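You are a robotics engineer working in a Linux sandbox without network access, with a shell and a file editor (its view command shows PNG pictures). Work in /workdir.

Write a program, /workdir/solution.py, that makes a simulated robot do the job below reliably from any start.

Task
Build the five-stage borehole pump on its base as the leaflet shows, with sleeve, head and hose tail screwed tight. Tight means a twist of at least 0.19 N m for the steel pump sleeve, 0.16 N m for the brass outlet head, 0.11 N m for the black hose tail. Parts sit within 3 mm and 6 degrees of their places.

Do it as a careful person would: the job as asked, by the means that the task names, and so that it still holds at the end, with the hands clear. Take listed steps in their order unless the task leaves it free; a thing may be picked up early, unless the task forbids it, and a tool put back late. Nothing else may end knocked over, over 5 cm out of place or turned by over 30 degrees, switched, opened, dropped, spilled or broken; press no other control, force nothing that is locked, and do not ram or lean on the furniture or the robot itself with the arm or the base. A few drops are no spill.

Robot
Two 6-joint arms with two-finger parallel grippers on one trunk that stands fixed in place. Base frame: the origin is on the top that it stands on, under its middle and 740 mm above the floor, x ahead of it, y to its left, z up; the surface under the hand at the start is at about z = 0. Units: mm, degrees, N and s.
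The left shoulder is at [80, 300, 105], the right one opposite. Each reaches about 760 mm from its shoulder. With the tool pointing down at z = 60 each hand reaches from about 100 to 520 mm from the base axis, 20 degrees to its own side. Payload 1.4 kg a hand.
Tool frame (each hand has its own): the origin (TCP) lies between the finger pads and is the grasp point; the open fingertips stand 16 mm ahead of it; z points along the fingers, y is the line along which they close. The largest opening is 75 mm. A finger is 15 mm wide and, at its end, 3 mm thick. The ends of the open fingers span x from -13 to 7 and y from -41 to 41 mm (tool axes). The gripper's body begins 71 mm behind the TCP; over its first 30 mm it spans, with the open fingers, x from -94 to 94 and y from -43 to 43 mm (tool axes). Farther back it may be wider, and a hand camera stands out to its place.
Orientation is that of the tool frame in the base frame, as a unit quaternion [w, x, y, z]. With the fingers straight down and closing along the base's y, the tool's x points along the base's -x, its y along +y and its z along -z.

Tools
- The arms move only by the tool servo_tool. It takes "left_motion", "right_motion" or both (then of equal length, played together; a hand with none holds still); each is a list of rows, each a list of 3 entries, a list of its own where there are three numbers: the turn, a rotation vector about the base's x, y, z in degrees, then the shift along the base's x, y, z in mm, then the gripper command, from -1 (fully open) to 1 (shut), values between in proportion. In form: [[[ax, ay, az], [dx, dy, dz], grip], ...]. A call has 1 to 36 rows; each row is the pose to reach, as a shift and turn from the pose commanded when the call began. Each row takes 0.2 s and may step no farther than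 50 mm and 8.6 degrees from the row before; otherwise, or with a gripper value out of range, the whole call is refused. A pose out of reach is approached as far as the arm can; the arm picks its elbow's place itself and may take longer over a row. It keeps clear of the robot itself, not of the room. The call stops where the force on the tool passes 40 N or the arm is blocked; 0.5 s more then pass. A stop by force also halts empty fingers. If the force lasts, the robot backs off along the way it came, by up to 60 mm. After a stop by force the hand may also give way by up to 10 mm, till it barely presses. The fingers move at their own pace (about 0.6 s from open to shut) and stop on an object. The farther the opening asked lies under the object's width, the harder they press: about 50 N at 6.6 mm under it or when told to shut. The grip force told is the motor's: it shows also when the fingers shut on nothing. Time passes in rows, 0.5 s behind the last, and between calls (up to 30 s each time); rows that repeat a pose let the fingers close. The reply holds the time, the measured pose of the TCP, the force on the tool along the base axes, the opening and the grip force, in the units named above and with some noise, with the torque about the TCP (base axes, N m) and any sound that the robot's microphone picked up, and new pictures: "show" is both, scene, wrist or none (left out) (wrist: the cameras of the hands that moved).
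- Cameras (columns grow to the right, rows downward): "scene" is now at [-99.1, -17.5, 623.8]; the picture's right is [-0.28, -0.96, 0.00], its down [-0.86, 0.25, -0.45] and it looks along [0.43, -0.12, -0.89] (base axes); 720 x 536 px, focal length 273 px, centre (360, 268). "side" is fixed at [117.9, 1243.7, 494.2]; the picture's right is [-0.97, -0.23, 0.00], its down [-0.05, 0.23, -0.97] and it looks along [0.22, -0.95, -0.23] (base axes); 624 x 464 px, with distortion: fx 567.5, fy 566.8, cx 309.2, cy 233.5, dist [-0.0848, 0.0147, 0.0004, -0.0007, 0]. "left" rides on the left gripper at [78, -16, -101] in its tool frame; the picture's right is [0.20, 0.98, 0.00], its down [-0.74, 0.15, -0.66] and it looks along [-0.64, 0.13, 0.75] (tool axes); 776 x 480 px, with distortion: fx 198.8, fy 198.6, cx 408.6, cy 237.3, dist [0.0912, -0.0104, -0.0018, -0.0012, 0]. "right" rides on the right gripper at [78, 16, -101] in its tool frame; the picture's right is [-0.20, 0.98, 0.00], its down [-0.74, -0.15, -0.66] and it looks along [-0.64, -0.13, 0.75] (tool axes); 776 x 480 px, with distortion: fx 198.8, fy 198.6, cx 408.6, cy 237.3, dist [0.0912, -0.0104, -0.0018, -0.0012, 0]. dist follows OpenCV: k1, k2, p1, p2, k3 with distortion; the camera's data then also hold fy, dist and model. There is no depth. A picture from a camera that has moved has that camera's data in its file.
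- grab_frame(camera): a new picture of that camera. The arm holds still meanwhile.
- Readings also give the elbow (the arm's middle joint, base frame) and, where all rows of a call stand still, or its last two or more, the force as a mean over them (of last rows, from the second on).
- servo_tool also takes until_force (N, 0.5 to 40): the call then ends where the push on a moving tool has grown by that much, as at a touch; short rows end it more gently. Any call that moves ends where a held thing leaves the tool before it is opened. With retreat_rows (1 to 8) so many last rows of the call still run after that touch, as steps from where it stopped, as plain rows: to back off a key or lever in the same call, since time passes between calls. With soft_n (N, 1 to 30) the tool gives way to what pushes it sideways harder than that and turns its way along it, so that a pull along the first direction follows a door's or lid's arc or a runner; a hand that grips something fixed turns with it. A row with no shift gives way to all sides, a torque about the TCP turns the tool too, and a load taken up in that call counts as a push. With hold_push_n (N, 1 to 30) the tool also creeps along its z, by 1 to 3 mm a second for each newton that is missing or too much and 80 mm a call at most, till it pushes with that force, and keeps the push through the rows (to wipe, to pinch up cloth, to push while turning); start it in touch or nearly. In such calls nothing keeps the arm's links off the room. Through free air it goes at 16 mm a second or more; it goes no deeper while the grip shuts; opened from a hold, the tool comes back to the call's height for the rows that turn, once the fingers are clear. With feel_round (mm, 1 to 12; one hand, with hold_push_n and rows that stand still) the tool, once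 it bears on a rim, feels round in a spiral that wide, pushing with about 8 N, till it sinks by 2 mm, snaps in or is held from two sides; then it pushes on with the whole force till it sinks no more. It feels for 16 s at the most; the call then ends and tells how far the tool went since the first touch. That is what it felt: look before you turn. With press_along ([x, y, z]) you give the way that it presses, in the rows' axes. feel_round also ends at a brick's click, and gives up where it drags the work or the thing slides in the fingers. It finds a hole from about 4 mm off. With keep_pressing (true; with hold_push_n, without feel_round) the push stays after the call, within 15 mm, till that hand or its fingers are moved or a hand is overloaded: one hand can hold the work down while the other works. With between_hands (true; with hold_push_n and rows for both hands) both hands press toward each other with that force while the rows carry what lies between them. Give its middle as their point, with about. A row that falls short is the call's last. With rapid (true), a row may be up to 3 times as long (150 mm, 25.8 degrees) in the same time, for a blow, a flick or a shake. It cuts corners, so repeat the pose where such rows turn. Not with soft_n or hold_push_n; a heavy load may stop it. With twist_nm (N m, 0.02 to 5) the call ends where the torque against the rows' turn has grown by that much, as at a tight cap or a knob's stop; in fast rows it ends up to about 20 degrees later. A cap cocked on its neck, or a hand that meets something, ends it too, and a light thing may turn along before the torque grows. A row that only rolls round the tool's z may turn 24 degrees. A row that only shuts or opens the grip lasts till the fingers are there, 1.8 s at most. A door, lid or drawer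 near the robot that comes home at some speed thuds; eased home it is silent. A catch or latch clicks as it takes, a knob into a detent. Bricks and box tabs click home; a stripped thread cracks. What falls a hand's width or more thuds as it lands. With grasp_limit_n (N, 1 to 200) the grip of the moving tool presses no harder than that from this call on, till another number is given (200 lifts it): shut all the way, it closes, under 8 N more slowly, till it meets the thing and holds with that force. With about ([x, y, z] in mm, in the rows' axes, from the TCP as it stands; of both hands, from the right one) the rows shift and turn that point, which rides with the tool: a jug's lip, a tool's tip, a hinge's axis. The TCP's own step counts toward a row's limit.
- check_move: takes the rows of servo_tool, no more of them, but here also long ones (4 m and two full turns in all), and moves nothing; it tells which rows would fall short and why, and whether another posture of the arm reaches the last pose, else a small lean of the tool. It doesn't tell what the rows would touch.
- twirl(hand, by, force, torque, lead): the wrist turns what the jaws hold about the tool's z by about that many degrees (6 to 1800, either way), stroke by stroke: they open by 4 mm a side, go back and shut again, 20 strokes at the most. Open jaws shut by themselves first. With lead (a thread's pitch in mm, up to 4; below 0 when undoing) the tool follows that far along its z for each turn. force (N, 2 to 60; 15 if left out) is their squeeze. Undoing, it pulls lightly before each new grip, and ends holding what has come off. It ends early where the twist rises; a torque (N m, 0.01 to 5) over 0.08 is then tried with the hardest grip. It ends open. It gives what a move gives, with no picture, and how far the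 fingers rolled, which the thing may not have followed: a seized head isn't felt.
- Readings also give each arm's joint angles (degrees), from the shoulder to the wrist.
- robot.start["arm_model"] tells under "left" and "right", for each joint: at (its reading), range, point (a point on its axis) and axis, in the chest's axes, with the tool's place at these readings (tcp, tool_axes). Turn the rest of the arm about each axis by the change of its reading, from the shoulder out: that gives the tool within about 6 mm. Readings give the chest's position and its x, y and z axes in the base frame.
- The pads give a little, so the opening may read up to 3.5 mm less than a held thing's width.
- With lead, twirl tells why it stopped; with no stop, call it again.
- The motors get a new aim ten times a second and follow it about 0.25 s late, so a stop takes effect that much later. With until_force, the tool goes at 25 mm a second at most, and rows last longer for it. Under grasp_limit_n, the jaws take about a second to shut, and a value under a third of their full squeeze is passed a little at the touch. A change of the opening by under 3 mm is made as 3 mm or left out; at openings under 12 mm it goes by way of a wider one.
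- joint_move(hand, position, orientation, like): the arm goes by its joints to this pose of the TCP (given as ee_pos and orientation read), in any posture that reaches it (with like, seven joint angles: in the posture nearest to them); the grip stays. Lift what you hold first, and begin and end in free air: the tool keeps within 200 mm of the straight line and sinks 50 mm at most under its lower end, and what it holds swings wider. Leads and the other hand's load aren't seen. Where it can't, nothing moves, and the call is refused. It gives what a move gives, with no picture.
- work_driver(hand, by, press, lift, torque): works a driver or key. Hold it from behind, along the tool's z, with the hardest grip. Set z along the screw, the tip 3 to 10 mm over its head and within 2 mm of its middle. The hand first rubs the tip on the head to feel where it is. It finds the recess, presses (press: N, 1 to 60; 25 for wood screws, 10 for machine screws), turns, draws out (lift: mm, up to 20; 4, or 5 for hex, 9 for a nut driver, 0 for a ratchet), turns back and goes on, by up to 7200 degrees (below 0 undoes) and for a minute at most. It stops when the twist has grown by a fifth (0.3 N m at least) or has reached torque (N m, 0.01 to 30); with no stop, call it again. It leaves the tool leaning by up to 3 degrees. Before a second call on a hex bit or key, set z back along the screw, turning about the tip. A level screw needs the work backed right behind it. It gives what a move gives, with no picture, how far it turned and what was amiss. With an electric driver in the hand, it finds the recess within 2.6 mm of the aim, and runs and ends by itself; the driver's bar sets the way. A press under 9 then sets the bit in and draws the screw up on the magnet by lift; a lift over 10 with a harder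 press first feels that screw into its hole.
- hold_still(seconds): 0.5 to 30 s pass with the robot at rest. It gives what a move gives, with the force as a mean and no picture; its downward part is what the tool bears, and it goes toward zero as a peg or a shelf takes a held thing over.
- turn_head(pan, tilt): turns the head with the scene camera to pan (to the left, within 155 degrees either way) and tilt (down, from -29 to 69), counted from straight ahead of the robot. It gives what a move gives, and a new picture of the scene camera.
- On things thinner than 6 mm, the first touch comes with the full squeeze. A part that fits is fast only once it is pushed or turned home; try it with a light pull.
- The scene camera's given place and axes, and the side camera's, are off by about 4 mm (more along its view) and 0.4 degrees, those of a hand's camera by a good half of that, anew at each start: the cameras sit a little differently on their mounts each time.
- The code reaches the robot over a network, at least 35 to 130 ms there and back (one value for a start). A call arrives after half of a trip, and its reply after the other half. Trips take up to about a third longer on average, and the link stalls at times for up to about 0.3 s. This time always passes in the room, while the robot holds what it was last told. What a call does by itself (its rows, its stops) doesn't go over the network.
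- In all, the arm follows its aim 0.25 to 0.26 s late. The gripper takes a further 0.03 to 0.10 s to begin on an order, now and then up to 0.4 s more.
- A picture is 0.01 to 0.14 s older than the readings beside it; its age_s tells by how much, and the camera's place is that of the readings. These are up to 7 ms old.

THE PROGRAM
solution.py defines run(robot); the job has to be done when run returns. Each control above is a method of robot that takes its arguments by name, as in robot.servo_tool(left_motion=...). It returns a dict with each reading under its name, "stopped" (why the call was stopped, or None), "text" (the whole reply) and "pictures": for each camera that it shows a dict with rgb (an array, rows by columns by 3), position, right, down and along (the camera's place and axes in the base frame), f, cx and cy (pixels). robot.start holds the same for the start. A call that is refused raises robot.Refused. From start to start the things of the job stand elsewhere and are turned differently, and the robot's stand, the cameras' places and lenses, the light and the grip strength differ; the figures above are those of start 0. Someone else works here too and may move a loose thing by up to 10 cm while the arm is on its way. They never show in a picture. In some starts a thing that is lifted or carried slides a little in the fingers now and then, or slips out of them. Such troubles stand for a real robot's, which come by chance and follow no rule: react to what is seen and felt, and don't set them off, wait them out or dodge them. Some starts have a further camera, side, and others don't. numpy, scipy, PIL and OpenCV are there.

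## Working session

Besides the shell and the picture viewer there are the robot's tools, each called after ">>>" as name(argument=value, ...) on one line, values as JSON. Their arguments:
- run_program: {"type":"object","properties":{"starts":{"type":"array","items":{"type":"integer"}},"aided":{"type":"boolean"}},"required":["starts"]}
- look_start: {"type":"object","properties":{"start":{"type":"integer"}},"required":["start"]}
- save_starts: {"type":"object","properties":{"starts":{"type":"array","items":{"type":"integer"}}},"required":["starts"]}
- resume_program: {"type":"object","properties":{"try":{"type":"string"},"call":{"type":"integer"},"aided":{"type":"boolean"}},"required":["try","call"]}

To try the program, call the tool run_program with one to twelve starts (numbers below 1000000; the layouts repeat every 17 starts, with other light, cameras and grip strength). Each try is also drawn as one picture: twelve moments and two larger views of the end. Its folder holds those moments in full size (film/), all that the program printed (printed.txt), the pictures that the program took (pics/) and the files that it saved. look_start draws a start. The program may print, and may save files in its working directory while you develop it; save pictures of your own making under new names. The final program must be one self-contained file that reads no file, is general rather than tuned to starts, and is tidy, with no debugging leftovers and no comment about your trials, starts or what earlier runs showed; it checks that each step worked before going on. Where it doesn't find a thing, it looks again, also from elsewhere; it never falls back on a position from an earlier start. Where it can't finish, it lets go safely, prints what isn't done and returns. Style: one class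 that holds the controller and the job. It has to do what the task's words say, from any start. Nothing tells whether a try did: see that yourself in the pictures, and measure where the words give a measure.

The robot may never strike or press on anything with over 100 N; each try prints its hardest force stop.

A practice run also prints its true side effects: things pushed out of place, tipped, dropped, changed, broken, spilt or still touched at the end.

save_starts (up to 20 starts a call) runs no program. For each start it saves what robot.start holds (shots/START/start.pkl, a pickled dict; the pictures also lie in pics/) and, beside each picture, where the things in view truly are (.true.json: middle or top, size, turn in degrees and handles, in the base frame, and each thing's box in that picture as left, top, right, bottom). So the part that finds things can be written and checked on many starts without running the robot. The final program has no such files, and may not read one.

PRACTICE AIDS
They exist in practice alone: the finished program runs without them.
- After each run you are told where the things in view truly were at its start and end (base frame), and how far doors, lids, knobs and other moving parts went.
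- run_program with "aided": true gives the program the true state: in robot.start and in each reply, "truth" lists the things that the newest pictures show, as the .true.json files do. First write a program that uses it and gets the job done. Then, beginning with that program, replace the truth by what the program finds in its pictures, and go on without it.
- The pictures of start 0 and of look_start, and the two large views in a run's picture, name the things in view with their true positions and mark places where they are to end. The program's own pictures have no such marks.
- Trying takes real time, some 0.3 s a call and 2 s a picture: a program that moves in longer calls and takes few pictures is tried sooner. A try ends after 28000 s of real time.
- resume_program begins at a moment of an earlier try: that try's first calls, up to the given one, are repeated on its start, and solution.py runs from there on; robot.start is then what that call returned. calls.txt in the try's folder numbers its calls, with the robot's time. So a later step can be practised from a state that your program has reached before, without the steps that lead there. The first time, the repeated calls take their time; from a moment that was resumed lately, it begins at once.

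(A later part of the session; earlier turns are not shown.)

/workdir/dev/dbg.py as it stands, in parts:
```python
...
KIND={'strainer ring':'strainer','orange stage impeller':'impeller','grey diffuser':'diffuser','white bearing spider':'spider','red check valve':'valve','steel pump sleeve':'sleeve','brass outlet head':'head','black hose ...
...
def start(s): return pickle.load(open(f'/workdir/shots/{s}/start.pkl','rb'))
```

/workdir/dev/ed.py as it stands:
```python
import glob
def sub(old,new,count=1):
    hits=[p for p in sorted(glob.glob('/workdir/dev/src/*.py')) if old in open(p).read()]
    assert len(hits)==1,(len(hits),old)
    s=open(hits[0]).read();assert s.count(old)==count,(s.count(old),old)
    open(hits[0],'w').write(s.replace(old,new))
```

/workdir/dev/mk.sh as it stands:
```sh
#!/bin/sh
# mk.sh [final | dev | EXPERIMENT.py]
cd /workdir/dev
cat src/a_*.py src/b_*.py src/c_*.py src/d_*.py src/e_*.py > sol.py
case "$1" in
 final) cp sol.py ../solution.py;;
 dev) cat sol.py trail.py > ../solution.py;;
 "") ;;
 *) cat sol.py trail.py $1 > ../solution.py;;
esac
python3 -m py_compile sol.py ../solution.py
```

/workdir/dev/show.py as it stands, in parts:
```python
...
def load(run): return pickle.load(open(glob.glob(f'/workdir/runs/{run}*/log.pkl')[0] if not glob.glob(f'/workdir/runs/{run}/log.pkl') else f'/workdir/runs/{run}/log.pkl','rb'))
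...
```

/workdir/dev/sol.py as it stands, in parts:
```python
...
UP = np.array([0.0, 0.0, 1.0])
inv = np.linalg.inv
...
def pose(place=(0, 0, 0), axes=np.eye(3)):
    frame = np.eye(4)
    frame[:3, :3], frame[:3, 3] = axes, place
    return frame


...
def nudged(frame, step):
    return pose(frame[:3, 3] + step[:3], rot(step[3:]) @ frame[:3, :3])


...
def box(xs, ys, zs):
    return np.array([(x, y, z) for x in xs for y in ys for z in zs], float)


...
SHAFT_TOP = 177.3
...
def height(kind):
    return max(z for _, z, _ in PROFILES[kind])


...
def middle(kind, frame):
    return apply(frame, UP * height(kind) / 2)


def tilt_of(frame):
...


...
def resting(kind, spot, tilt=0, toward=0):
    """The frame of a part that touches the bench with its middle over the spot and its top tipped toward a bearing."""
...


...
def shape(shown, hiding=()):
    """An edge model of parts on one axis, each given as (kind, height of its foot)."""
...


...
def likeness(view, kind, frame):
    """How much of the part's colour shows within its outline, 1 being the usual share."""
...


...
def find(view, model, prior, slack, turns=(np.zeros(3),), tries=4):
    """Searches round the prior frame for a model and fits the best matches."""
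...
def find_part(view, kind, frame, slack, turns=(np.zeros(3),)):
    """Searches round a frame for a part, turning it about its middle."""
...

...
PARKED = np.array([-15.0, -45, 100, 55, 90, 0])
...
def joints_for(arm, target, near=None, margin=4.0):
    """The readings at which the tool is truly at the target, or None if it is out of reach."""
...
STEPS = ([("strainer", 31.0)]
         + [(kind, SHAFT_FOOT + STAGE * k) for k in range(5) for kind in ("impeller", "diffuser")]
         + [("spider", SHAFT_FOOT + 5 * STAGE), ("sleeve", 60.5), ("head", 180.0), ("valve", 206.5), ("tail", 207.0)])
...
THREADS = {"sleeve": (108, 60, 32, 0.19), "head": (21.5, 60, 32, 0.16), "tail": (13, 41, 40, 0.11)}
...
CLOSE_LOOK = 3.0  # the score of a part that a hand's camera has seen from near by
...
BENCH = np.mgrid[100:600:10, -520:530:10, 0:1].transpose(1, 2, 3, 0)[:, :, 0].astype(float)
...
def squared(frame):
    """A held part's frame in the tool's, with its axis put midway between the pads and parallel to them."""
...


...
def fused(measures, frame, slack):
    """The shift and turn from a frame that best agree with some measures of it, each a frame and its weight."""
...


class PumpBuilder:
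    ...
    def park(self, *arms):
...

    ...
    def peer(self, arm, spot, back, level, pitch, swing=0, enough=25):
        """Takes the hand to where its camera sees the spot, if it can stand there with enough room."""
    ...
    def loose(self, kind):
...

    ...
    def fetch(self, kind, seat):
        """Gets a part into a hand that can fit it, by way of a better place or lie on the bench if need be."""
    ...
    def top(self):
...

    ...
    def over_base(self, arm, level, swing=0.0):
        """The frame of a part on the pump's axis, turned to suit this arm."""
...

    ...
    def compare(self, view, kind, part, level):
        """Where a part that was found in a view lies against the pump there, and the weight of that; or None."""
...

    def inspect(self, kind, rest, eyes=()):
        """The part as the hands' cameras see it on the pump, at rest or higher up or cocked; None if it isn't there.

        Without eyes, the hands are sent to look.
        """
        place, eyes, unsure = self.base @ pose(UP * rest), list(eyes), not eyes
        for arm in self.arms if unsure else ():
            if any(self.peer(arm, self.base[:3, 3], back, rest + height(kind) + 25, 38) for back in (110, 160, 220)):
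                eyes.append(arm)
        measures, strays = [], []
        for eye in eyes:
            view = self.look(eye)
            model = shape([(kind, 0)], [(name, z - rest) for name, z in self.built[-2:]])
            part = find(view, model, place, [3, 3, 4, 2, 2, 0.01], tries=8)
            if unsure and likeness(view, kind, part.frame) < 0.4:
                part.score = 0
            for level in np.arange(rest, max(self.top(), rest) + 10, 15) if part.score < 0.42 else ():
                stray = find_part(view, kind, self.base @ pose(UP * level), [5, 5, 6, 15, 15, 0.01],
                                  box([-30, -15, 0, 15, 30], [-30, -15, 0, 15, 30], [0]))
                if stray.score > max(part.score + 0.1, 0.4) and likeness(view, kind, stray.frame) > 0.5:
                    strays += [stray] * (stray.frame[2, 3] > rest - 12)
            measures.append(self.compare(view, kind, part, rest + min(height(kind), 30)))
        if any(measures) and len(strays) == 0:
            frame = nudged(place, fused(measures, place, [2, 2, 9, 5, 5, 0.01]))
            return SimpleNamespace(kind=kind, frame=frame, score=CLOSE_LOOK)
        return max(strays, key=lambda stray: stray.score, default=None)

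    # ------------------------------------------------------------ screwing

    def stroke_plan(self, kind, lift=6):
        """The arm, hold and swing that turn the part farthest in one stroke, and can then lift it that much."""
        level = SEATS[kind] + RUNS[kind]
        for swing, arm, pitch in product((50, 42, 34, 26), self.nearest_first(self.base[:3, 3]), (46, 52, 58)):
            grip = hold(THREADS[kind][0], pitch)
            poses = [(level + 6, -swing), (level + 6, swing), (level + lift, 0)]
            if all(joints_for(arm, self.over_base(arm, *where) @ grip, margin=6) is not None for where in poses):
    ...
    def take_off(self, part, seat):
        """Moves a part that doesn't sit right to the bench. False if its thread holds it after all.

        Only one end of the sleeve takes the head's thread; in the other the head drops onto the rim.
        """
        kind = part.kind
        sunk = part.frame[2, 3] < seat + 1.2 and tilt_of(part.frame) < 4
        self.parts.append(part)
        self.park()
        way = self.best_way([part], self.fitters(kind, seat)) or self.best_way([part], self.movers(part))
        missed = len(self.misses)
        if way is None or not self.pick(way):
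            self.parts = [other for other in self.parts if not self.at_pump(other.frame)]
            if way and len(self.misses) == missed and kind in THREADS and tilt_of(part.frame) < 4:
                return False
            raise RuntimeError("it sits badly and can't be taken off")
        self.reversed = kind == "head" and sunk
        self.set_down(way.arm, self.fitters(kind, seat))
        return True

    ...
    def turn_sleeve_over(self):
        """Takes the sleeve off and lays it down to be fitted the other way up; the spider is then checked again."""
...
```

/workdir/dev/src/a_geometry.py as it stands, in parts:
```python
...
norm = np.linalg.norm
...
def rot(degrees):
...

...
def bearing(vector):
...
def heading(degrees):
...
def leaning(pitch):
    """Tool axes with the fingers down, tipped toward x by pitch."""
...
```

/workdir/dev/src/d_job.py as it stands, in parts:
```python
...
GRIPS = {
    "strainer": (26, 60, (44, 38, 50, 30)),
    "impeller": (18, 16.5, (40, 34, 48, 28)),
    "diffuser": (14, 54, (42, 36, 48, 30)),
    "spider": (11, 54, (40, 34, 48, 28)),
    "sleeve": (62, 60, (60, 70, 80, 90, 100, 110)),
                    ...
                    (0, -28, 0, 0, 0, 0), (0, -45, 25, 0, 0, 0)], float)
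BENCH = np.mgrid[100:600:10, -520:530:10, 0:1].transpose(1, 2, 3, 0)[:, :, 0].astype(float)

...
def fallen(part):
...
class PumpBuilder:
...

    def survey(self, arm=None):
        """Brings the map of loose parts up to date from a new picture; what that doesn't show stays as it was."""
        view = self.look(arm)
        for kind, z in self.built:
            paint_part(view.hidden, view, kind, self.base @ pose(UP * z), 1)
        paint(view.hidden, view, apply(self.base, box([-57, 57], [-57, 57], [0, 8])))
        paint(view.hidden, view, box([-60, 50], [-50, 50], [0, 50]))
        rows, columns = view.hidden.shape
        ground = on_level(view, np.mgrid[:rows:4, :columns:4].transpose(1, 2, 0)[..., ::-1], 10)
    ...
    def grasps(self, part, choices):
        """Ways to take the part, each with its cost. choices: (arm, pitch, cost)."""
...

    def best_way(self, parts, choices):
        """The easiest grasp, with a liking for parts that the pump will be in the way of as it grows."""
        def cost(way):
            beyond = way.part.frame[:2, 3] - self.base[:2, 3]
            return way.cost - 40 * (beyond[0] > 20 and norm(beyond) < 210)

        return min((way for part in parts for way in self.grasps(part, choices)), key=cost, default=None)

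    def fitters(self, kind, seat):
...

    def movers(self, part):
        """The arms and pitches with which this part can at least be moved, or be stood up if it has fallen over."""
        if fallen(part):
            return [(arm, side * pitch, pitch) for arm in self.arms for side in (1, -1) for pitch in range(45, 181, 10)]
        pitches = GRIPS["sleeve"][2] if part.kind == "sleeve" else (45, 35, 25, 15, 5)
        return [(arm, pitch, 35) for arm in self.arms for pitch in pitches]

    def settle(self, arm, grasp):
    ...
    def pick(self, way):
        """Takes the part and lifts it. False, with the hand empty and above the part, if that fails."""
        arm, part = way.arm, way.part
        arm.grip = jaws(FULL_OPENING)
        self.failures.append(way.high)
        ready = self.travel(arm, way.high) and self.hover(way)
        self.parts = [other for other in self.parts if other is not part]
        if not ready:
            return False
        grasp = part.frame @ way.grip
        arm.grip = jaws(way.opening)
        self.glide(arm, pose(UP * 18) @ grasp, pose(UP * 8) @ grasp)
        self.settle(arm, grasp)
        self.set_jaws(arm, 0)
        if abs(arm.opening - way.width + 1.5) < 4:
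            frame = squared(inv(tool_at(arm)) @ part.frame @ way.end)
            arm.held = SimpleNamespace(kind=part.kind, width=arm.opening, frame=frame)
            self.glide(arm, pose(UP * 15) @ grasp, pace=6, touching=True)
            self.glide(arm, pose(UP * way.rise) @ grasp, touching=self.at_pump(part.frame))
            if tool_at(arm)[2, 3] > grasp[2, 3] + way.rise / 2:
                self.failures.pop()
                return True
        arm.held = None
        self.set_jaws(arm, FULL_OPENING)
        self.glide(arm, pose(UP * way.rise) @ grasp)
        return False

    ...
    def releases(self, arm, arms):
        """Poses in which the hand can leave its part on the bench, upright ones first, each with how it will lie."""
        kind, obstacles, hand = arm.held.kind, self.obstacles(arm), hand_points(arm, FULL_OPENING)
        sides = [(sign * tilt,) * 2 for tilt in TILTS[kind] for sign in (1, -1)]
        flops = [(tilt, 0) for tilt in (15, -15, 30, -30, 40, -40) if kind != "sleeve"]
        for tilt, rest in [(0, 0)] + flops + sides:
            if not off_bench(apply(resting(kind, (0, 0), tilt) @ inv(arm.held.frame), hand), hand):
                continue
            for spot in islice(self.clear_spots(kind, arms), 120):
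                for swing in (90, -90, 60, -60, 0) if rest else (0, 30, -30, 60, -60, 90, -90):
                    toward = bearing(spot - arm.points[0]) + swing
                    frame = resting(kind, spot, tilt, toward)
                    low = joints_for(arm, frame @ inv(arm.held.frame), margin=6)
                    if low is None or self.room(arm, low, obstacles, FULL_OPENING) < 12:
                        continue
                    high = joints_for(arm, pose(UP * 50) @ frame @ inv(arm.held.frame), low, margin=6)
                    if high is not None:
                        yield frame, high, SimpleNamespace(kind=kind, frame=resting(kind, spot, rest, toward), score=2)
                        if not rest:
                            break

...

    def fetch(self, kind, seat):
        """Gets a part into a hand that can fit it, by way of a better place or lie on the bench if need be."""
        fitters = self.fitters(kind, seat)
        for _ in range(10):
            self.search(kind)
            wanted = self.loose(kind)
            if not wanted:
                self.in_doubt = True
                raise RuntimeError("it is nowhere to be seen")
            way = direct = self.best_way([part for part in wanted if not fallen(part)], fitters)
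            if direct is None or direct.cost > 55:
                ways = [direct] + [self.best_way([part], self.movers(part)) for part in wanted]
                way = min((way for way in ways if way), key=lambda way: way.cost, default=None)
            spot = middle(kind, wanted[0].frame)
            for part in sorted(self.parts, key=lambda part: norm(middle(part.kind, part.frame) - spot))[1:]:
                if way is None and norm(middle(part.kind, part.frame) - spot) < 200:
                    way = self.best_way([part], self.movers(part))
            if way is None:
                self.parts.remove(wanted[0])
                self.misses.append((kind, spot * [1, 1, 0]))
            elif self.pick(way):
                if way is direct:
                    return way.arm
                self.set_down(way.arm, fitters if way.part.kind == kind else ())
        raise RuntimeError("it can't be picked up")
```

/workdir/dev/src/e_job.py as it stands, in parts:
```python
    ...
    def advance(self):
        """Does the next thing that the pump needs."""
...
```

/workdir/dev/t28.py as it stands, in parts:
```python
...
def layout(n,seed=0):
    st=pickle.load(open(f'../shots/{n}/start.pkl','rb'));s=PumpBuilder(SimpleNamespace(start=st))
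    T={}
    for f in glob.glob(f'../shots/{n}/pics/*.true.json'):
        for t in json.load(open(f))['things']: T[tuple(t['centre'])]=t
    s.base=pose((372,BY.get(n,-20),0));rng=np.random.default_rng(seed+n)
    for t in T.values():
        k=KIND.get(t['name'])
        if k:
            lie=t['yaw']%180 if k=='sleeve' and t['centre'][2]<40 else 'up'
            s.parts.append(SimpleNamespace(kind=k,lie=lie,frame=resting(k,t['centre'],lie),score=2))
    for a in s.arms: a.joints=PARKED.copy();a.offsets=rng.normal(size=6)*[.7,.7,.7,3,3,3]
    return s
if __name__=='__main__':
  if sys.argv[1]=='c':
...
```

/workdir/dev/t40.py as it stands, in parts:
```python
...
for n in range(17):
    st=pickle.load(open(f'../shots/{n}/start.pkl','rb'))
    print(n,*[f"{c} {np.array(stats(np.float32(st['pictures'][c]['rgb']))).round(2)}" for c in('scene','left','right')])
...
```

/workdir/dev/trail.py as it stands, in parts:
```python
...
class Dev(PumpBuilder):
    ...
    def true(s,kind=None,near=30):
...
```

```bash
cd /workdir/dev; python3 - <<'E'
from ed import sub
s=open('src/e_job.py').read()
a=s.index('    def inspect(');b=s.index('    # ------------------------------------------------------------ screwing')
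s=s[:a]+'''    def strays(self, view, kind, rest, least):
        """Matches better than least for a part that hangs on the pump above its seat, or sits cocked."""
        tips = box(*[[-30, -15, 0, 15, 30]] * 2, [0])
        found = [find_part(view, kind, self.base @ pose(UP * level), [5, 5, 6, 15, 15, 0.01], tips)
                 for level in np.arange(rest, max(self.top(), rest) + 10, 15)]
        return [part for part in found
                if part.score > least and part.frame[2, 3] > rest - 12 and likeness(view, kind, part.frame) > 0.5]

    def inspect(self, kind, rest, eyes=()):
        """The part as the hands' cameras see it on the pump, or None if it isn't there.

        eyes are the hands that saw it let go of. Without them the hands are sent to look, and only a clear sight counts.
        """
        place, clear, faint, strays = self.base @ pose(UP * rest), [], [], []
        model = shape([(kind, 0)], [(name, z - rest) for name, z in self.built[-2:]])
        poses = [(back, rest + height(kind) + 25, 38) for back in (110, 160, 220)]
        for eye in eyes or [arm for arm in self.arms if any(self.peer(arm, place[:3, 3] - UP * rest, *where) for where in poses)]:
            view = self.look(eye)
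            part = find(view, model, place, [3, 3, 4, 2, 2, 0.01], tries=8)
            plain = part.score > 0.55 and likeness(view, kind, part.frame) > 0.25
            if not plain:
                strays += self.strays(view, kind, rest, max(part.score + 0.05, 0.48))
            (clear if plain else faint).append(self.compare(view, kind, part, rest + min(height(kind), 30)))
        if not any(clear) and (strays or not eyes or not any(faint)):
            return max(strays, key=lambda stray: stray.score, default=None)
        frame = nudged(place, fused(clear if any(clear) else faint, place, [2, 2, 9, 5, 5, 0.01]))
        return SimpleNamespace(kind=kind, frame=frame, score=CLOSE_LOOK)

'''+s[b:]
open('src/e_job.py','w').write(s)
sub('''        poses = [(back, rest + height(kind) + 25, 38) for back in (110, 160, 220)]
        for eye in eyes or [arm for arm in self.arms if any(self.peer(arm, place[:3, 3] - UP * rest, *where) for where in poses)]:
''','''        looks = [(self.base[:3, 3], back, rest + height(kind) + 25, 38) for back in (110, 160, 220)]
        for eye in eyes or [arm for arm in self.arms if any(self.peer(arm, *look) for look in looks)]:
''')
sub("eyes are the hands that saw it let go of. Without them the hands are sent to look, and only a clear sight counts.","eyes are the hands that saw it put there. Without them the hands go to look, and only a clear sight counts.")
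E
./mk.sh; cat > mock.py <<'E'
import pickle,json,sys,glob,time
from sol import *
from dbg import KIND
np.set_printoptions(precision=0,suppress=True,linewidth=200)
BY={4:-121,16:-121,6:-70,10:80,15:-221}
class Mock(PumpBuilder):
    def look(s,arm=None): return None
    def check_hold(s,*a): pass
    def search(s,kind): s.park()
    def hover(s,way): return True
    def drive(s,paths,*a,**k):
        for arm,p in paths: arm.joints=p[-1]
        return True
    def travel(s,arm,goal): arm.joints=goal;return True
    def glide(s,arm,*t,**k):
        r=super().glide(arm,*t,**k)
        if not r: s.out.append('GLIDE!'+sys._getframe(1).f_code.co_name)
        return r
    def set_jaws(s,arm,o,**k): arm.opening=o or s.w-1.5
    def pick(s,way):
        s.w=way.width;h=np.degrees(np.arctan2(-way.grip[2,0]*way.end[2,2],-way.grip[2,2]*way.end[2,2]))
        s.out.append(f'{way.part.kind[:3]}:{way.arm.name[0]}{h:.0f}/{way.cost:.0f}');return super().pick(way)
    def set_down(s,arm,*a):
        t=time.process_time();super().set_down(arm,*a);p=s.parts[-1]
        s.out.append(f'>{middle(p.kind,p.frame)[:2]}t{tilt_of(p.frame):.0f}({time.process_time()-t:.0f}s)')
def layout(n,seed=0):
    st=pickle.load(open(f'../shots/{n}/start.pkl','rb'));s=Mock(SimpleNamespace(start=st));s.out=[]
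    T={}
    for f in glob.glob(f'../shots/{n}/pics/*.true.json'):
        for t in json.load(open(f))['things']: T[tuple(t['centre'])]=t
    s.base=pose((372,BY.get(n,-20),0));rng=np.random.default_rng(seed+n)
    for t in T.values():
        k=KIND.get(t['name'])
        if k: s.parts.append(SimpleNamespace(kind=k,frame=resting(k,t['centre'],*((90,t['yaw']%180) if k=='sleeve' and t['centre'][2]<40 else ())),score=2))
    for a in s.arms: a.joints=PARKED.copy();a.offsets=rng.normal(size=6)*[.7,.7,.7,3,3,3]
    bare=(BENCH[...,0]<545)|(abs(BENCH[...,1]+50)>220)
    s.bare=10*cv2.distanceTransform(np.pad(bare,1).astype(np.uint8),cv2.DIST_L2,5)[1:-1,1:-1]
    return s
def put(s,kind,seat):
    a=s.fetch(kind,seat);a.held=None;a.opening=75;s.built.append((kind,seat))
if __name__=='__main__':
  for n in map(int,sys.argv[2:]):
    s=layout(n,int(sys.argv[1]));t=time.time()
    try:
        for kind,seat in STEPS:
            if not s.loose(kind): s.out.append('-'+kind[:3]);s.built.append((kind,seat));continue
            if kind=='head':
                s.out.append('|FLIP');a=s.fetch(kind,seat);a.held=None
                part=SimpleNamespace(kind=kind,frame=s.base@pose(UP*178.5),score=3);s.take_off(part,seat);s.park()
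                a,grip,sw=s.stroke_plan('sleeve',SHAFT_TOP+15-60.5);s.out.append(f'undo {a.name[0]}{sw}')
                a.joints=joints_for(a,s.over_base(a,75,sw)@grip);a.held=SimpleNamespace(kind='sleeve',width=58,frame=squared(inv(grip)));s.w=60
                s.unscrew=lambda k:a;s.turn_sleeve_over();s.built.append(STEPS[11]);put(s,*STEPS[12]);s.out.append('|')
            put(s,kind,seat)
            if kind in THREADS: a,g,sw=s.stroke_plan(kind);s.out.append(f'S{a.name[0]}{sw}')
    except RuntimeError as e: s.out.append('ERROR '+str(e))
    print(n,round(time.time()-t),*[o for o in s.out if not(o[:3] in('imp','dif','str','spi') and int(o.split('/')[1])<35)],flush=True)
E
export OMP_NUM_THREADS=1; (timeout 560 python3 mock.py 0 0 1 2 3 4 5 6 7 15 > /tmp/m1.txt 2>&1 &  timeout 560 python3 mock.py 0 8 9 10 11 12 13 14 16 > /tmp/m2.txt 2>&1; wait); cat /tmp/m1.txt /tmp/m2.txt
```

```text
0 38 sle:l70/39 Sr50 |FLIP hea:l44/37 hea:r44/47 >[410. 200.]t0(1s) undo r50 ERROR there is no room to set a part down
1 43 dif:l42/45 imp:l40/37 sle:l90/39 Sr50 |FLIP hea:r44/26 hea:r44/46 >[400. 170.]t0(1s) undo r50 >[ 320. -390.]t90(8s) sle:r70/34 | hea:l44/21 Sr50 val:l40/22 tai:r44/20 Sr50
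2 30 sle:l90/57 Sr50 |FLIP hea:r44/23 hea:r44/46 >[ 410. -400.]t0(1s) undo r50 ERROR there is no room to set a part down
3 44 sle:l60/34 Sr50 |FLIP hea:r44/25 hea:r44/46 >[410. 200.]t0(1s) undo r50 >[ 180. -170.]t90(7s) sle:r90/44 | hea:l44/21 Sr50 val:r40/18 tai:r44/23 Sr50
4 25 dif:r30/46 sle:r60/24 Sr50 |FLIP hea:r44/20 hea:r44/44 >[ 420. -360.]t0(1s) undo r50 >[ 270. -310.]t90(3s) sle:r60/24 | hea:r44/19 Sr50 val:r40/29 tai:r44/21 Sr50
5 38 dif:r36/38 imp:r40/35 spi:l40/54 sle:l60/73 Sr50 |FLIP hea:l44/22 hea:r44/47 >[ 420. -360.]t0(1s) undo r50 >[ 270. -410.]t90(7s) sle:r60/27 | hea:r44/20 Sr50 val:r40/22 tai:l44/24 Sr50
6 32 sle:l60/27 Sr50 |FLIP hea:r44/26 hea:r44/45 >[400. 170.]t0(1s) undo r50 >[ 260. -240.]t90(5s) sle:r60/25 | hea:l44/21 Sr50 val:r40/18 tai:r44/20 Sr50
7 41 imp:l40/50 spi:r48/45 sle:l110/86 >[400. 170.]t90(11s) sle:l90/39 Sr50 |FLIP hea:r44/26 hea:r44/46 >[400. 170.]t0(1s) undo r50 ERROR there is no room to set a part down
15 25 imp:r28/43 imp:l45/50 >[190.  40.]t0(0s) dif:r42/54 sle:r110/58 >[280.  10.]t90(4s) sle:r90/36 Sr50 |FLIP hea:r44/18 hea:r44/42 >[280. -10.]t0(1s) undo r50 >[ 240. -410.]t90(2s) sle:r70/28 | hea:r44/18 Sr50 val:r40/18 tai:r44/31 Sr50
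8 40 sle:r60/57 Sr50 |FLIP hea:r44/50 hea:r44/46 >[ 410. -400.]t0(1s) undo r50 >[ 310. -280.]t90(8s) sle:r70/33 | hea:r44/20 Sr50 val:r40/25 tai:r44/22 Sr50
9 33 sle:r60/31 Sr50 |FLIP hea:l44/35 hea:r44/47 >[ 400. -430.]t0(1s) undo r50 ERROR there is no room to set a part down
10 84 dif:l42/41 dif:r25/42 >[200.   0.]t0(3s) dif:l45/43 >[420. 360.]t0(1s) dif:l45/44 >[420. 360.]t0(1s) dif:l45/44 >[420. 360.]t0(1s) dif:l45/44 >[420. 360.]t0(1s) dif:l45/44 >[420. 360.]t0(1s) dif:l45/44 >[420. 360.]t0(1s) dif:l45/44 >[420. 360.]t0(1s) dif:l45/44 >[420. 360.]t0(1s) dif:l45/44 >[420. 360.]t0(1s) ERROR it can't be picked up
11 32 dif:r5/42 >[ 390. -170.]t0(2s) sle:l60/36 Sr50 |FLIP hea:r44/18 hea:r44/47 >[ 400. -430.]t0(1s) undo r50 ERROR there is no room to set a part down
12 32 imp:r48/41 sle:l60/19 Sr50 |FLIP hea:r44/22 hea:r44/46 >[ 420. -360.]t0(1s) undo r50 >[ 270. -410.]t90(3s) sle:r70/32 | hea:r44/20 Sr50 val:r40/23 tai:r44/24 Sr50
13 37 imp:r40/39 imp:l40/40 dif:r5/42 >[ 410. -200.]t0(2s) sle:l60/29 Sr50 |FLIP hea:r44/20 hea:r44/46 >[ 420. -240.]t0(1s) undo r50 >[ 270. -200.]t90(5s) sle:r60/27 | hea:r44/20 Sr50 val:r40/42 tai:r44/19 Sr50
14 26 dif:r42/36 imp:l40/37 sle:r70/35 Sr50 |FLIP hea:r44/19 hea:r44/47 >[ 420. -360.]t0(1s) undo r50 ERROR there is no room to set a part down
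16 35 str:l44/37 dif:l42/37 sle:l110/53 >[350.  80.]t90(10s) sle:l90/41 Sr50 |FLIP hea:r44/18 hea:r44/43 >[350.  80.]t0(1s) undo r50 ERROR there is no room to set a part down
```

```bash
cd /workdir/dev; cat > t43.py <<'E'
from mock import *
s=layout(0);a=s.arms[1];a.offsets*=0
print(a.limits)
for p in(-44,-32,-20,30):
  print('pitch',p)
  for sw in(0,30,60,75,90,105,120,150,180):
    row=[]
    for r in(180,240,300,360,420,480,540):
        T=pose(a.points[0]*[1,1,0]+r*heading(0)+UP*35,rot(UP*sw)@leaning(p))
        q=joints_for(a,T,margin=6);q2=None if q is None else joints_for(a,pose(UP*50)@T,q,margin=6)
        alt=None
        if q is None:
            for g in ([0,10,100,30,90,-sw],[0,10,100,30,90,sw],[0,30,70,70,90,0]):
                alt=joints_for(a,T,np.array(g,float),margin=6)
                if alt is not None: break
        row.append(('ALT' if alt is not None else '-').ljust(14) if q is None else (f'{q[3]:.0f},{q[4]:.0f},{q[5]:.0f}'+('' if q2 is not None else '!')).ljust(14))
    print(str(sw).rjust(4),*row)
E
OMP_NUM_THREADS=1 python3 t43.py
```

```text
[[-148.  173.]
 [ -88.  118.]
 [   2.  175.]
 [ -88.   88.]
 [   2.  178.]
 [-118.  118.]]
pitch -44
   0 -              -              -              -              -              -              -             
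  30 -              -              -              -              -              -              -             
  60 76,112,-25!    80,115,-29!    -              -              -              -              -             
  75 70,118,-33     73,121,-39!    78,123,-43!    -              -              -              -             
  90 64,123,-41     64,126,-50     65,129,-56     69,130,-60     77,131,-64!    -              -             
 105 58,127,-51     53,131,-63     51,132,-72     52,133,-78     55,134,-82     62,134,-86     ALT           
 120 51,131,-63     41,134,-80     34,134,-91     32,134,-98     33,133,-104    37,133,-107    45,132,-110   
 150 43,134,-98     -              -              -              -              -              -             
 180 -              -              -              -              -              -              -             
pitch -32
   0 77,90,-0!      -              -              -              -              -              -             
  30 75,99,-15!     81,100,-17!    -              -              -              -              -             
  60 69,108,-32     72,110,-36!    78,111,-39!    -              -              -              -             
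  75 65,112,-41     66,114,-46     70,116,-50     76,117,-53!    -              -              -             
  90 61,116,-51     59,118,-58     60,119,-64     64,120,-68     71,121,-71     -              -             
 105 56,119,-62     51,121,-72     50,122,-79     52,122,-84     56,122,-87     64,122,-90     -             
 120 52,121,-75     43,122,-88     39,122,-96     38,121,-102    41,121,-105    47,121,-108    56,120,-110   
 150 48,120,-112    -              -              -              -              -              -             
 180 -              -              -              -              -              -              -             
pitch -20
   0 69,90,-0       73,90,-0!      80,90,-0!      -              -              -              -             
  30 67,97,-18      71,97,-20      77,98,-21!     -              -              -              -             
  60 63,103,-38     65,104,-42     69,104,-45     76,105,-46!    -              -              -             
  75 61,105,-48     61,106,-54     64,107,-57     69,107,-60     79,108,-62!    -              -             
  90 58,107,-60     56,108,-66     57,109,-71     61,109,-74     68,109,-76     81,110,-78!    -             
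 105 56,109,-72     51,110,-81     51,110,-86     53,110,-89     58,110,-92     67,110,-93     -             
 120 54,110,-87     47,110,-96     44,110,-102    45,109,-106    49,109,-108    56,109,-110    68,109,-111   
 150 -              -              -              -              -              -              -             
 180 -              -              -              -              -              -              -             
pitch 30
   0 37,90,-0       27,90,-0       22,90,-0       22,90,-0       25,90,-0       31,90,-0       40,90,-0      
  30 41,72,-35      31,73,-33      27,73,-31      28,74,-30      31,74,-30      37,74,-29      47,74,-29     
  60 51,61,-72      44,62,-67      42,62,-65      43,63,-63      47,63,-62      55,63,-62      72,63,-61!    
  75 58,60,-89      52,60,-85      51,60,-83      53,60,-81      58,60,-80      68,60,-79      -             
  90 64,61,-106     60,61,-102     61,60,-100     64,60,-98      70,60,-97      -              -             
 105 -              -              -              -              -              -              -             
 120 -              -              -              -              -              -              -             
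 150 -              -              -              -              -              -              -             
 180 -              -              -              -              -              -              -             
```

```bash
cd /workdir/dev; python3 - <<'E'
from ed import sub
sub('''                for swing in (90, -90, 60, -60, 0) if rest else (0, 30, -30, 60, -60, 90, -90):
                    toward = bearing(spot - arm.points[0]) + swing
''','''                for swing in SWINGS[::-1] if rest else SWINGS:
                    toward = bearing(spot - arm.points[0]) + swing
''')
sub('''BENCH = np.mgrid''','''SWINGS = (0, 30, -30, 60, -60, 80, -80, 120, -120, 95, -95, 108, -108)  # of the hand, from pointing outward
BENCH = np.mgrid''')
sub('''    def best_way(self, parts, choices):
        """The easiest grasp, with a liking for parts that the pump will be in the way of as it grows."""
        def cost(way):
            beyond = way.part.frame[:2, 3] - self.base[:2, 3]
            return way.cost - 40 * (beyond[0] > 20 and norm(beyond) < 210)

        return min((way for part in parts for way in self.grasps(part, choices)), key=cost, default=None)
''','''    def easiest(self, ways):
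        """The easiest grasp, with a liking for parts that the pump will be in the way of as it grows."""
        def cost(way):
            beyond = way.part.frame[:2, 3] - self.base[:2, 3]
            return way.cost - 40 * (beyond[0] > 20 and norm(beyond) < 210)

        return min(ways, key=cost, default=None)
''')
sub('''    def movers(self, part):
        """The arms and pitches with which this part can at least be moved, or be stood up if it has fallen over."""
        if fallen(part):
            return [(arm, side * pitch, pitch) for arm in self.arms for side in (1, -1) for pitch in range(45, 181, 10)]
        pitches = GRIPS["sleeve"][2] if part.kind == "sleeve" else (45, 35, 25, 15, 5)
        return [(arm, pitch, 35) for arm in self.arms for pitch in pitches]
''','''    def movers(self, part, cost=35):
        """The arms and pitches with which this part can at least be moved, or be stood up if it has fallen over."""
        if fallen(part):
            return [(arm, side * pitch, pitch) for arm, side, pitch in product(self.arms, (1, -1), range(45, 181, 10))]
        pitches = GRIPS["sleeve"][2] if part.kind == "sleeve" else (45, 35, 25, 15, 5)
        return [(arm, pitch, cost) for arm, pitch in product(self.arms, pitches)]
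''')
s=open('src/d_job.py').read()
a=s.index('    def fetch(')
s=s[:a]+'''    def fetch(self, kind, seat):
        """Gets a part into a hand that can fit it, by way of a better place or lie on the bench if need be."""
        fitters = self.fitters(kind, seat)
        for attempt in range(10):
            self.search(kind)
            wanted = self.loose(kind)
            if not wanted:
                self.in_doubt = True
                raise RuntimeError("it is nowhere to be seen")
            direct = [way for part in wanted if not fallen(part) for way in self.grasps(part, fitters)]
            way = self.easiest(direct)
            if way is None or way.cost > 55:
                relays = [way for part in wanted for way in self.grasps(part, self.movers(part, 50 + 10 * attempt))]
                way = self.easiest(direct + relays)
            spot = middle(kind, wanted[0].frame)
            for part in sorted(self.parts, key=lambda part: norm(middle(part.kind, part.frame) - spot))[1:]:
                if way is None and norm(middle(part.kind, part.frame) - spot) < 200:
                    way = self.easiest(self.grasps(part, self.movers(part)))
            if way is None:
                self.forget(wanted[0])
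                self.misses.append((kind, spot * [1, 1, 0]))
            elif self.pick(way):
                if any(way is other for other in direct):
                    return way.arm
                self.set_down(way.arm, fitters if way.part.kind == kind else ())
        raise RuntimeError("it can't be picked up")

'''
open('src/d_job.py','w').write(s)
sub('''        self.parts = [other for other in self.parts if other is not part]
        if not ready''','''        self.forget(part)
        if not ready''')
sub('''    def survey(self, arm=None):''','''    def forget(self, part):
        self.parts = [other for other in self.parts if other is not part]

    def survey(self, arm=None):''')
sub('way = self.best_way([part], self.fitters(kind, seat)) or self.best_way([part], self.movers(part))','way = self.easiest(self.grasps(part, self.fitters(kind, seat)) or self.grasps(part, self.movers(part)))')
E
./mk.sh; export OMP_NUM_THREADS=1; (timeout 560 python3 mock.py 1 0 1 2 3 4 5 6 7 15 > /tmp/m1.txt 2>&1 &  timeout 560 python3 mock.py 1 8 9 10 11 12 13 14 16 > /tmp/m2.txt 2>&1; wait); cat /tmp/m1.txt /tmp/m2.txt | sed 's/ Sr50//g;s/hea:[lr]44.[12]. //g;s/val:.40.[12]. //;s/tai:.44.[12]. *//'
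```

```text
0 39 sle:l70/38 |FLIP hea:l44/37 hea:r44/46 >[410. 200.]t0(1s) undo r50 >[ 420. -240.]t90(7s) sle:r70/35 | tai:l44/32
1 34 dif:l42/45 imp:l40/36 sle:l90/39 |FLIP hea:r44/46 >[400. 170.]t0(1s) undo r50 >[ 400. -420.]t90(6s) sle:r80/39 | 
2 32 sle:l90/57 |FLIP hea:r44/46 >[ 410. -400.]t0(1s) undo r50 >[390. 170.]t90(1s) sle:l90/40 | val:r40/43 
3 38 sle:l70/28 |FLIP hea:r44/46 >[410. 200.]t0(1s) undo r50 >[ 410. -200.]t90(7s) sle:r70/36 | 
4 22 dif:r30/46 sle:r60/25 |FLIP hea:r44/43 >[ 420. -360.]t0(1s) undo r50 >[350.  80.]t90(2s) sle:l90/42 | val:r40/30 
5 29 dif:r36/38 imp:r40/35 spi:l40/55 sle:l70/62 |FLIP hea:r44/47 >[ 420. -360.]t0(1s) undo r50 >[340. 170.]t90(1s) sle:l80/33 | 
6 29 sle:l60/27 |FLIP hea:r44/46 >[400. 170.]t0(1s) undo r50 >[ 460. -410.]t90(6s) sle:r90/45 | 
7 34 imp:l40/49 spi:r48/45 sle:r60/62 |FLIP hea:r44/46 >[400. 170.]t0(1s) undo r50 >[ 320. -210.]t90(7s) sle:r80/36 | 
15 19 imp:r28/42 imp:l45/66 >[190.  40.]t0(0s) dif:r42/54 sle:r90/73 |FLIP hea:r44/42 >[280. -10.]t0(1s) undo r50 >[400. 170.]t90(2s) sle:l90/45 | tai:r44/31
8 33 sle:l90/54 |FLIP hea:r44/49 hea:r44/47 >[ 410. -400.]t0(1s) undo r50 >[360. 190.]t90(1s) sle:l80/34 | 
9 33 sle:r60/32 |FLIP hea:l44/35 hea:r44/47 >[ 400. -430.]t0(1s) undo r50 >[340. 170.]t90(1s) sle:l80/33 | 
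10 36 dif:l42/41 dif:l30/56 imp:l40/44 sle:l60/55 Sl50 |FLIP hea:l44/45 >[350. -80.]t0(1s) undo l50 >[410. 400.]t90(6s) sle:l80/38 | Sl50 Sl50
11 34 dif:r5/57 >[ 390. -170.]t0(2s) sle:l60/37 |FLIP hea:r44/46 >[ 400. -430.]t0(1s) undo r50 >[370. 190.]t90(1s) sle:l80/35 | 
12 29 imp:r48/41 sle:l60/20 |FLIP hea:r44/46 >[ 420. -360.]t0(1s) undo r50 >[340. 170.]t90(1s) sle:l80/34 | 
13 28 imp:l40/40 imp:r40/41 dif:r5/58 >[ 410. -200.]t0(2s) sle:l60/28 |FLIP hea:r44/47 >[ 420. -240.]t0(1s) undo r50 >[370. 190.]t90(1s) sle:l90/39 | val:r40/43 
14 28 dif:r42/35 sle:r70/36 |FLIP hea:r44/46 >[ 420. -360.]t0(1s) undo r50 >[380. 180.]t90(1s) sle:l90/39 | val:l40/50 
16 29 str:l44/35 dif:l42/36 sle:l100/64 |FLIP hea:r44/44 >[350.  80.]t0(1s) undo r50 >[ 410. -400.]t90(6s) sle:r80/39 | val:r5/101 >[ 420. -360.]t0(0s) 
```

```bash
cd /workdir/dev; ./mk.sh dev
```

```text
(no output)
```

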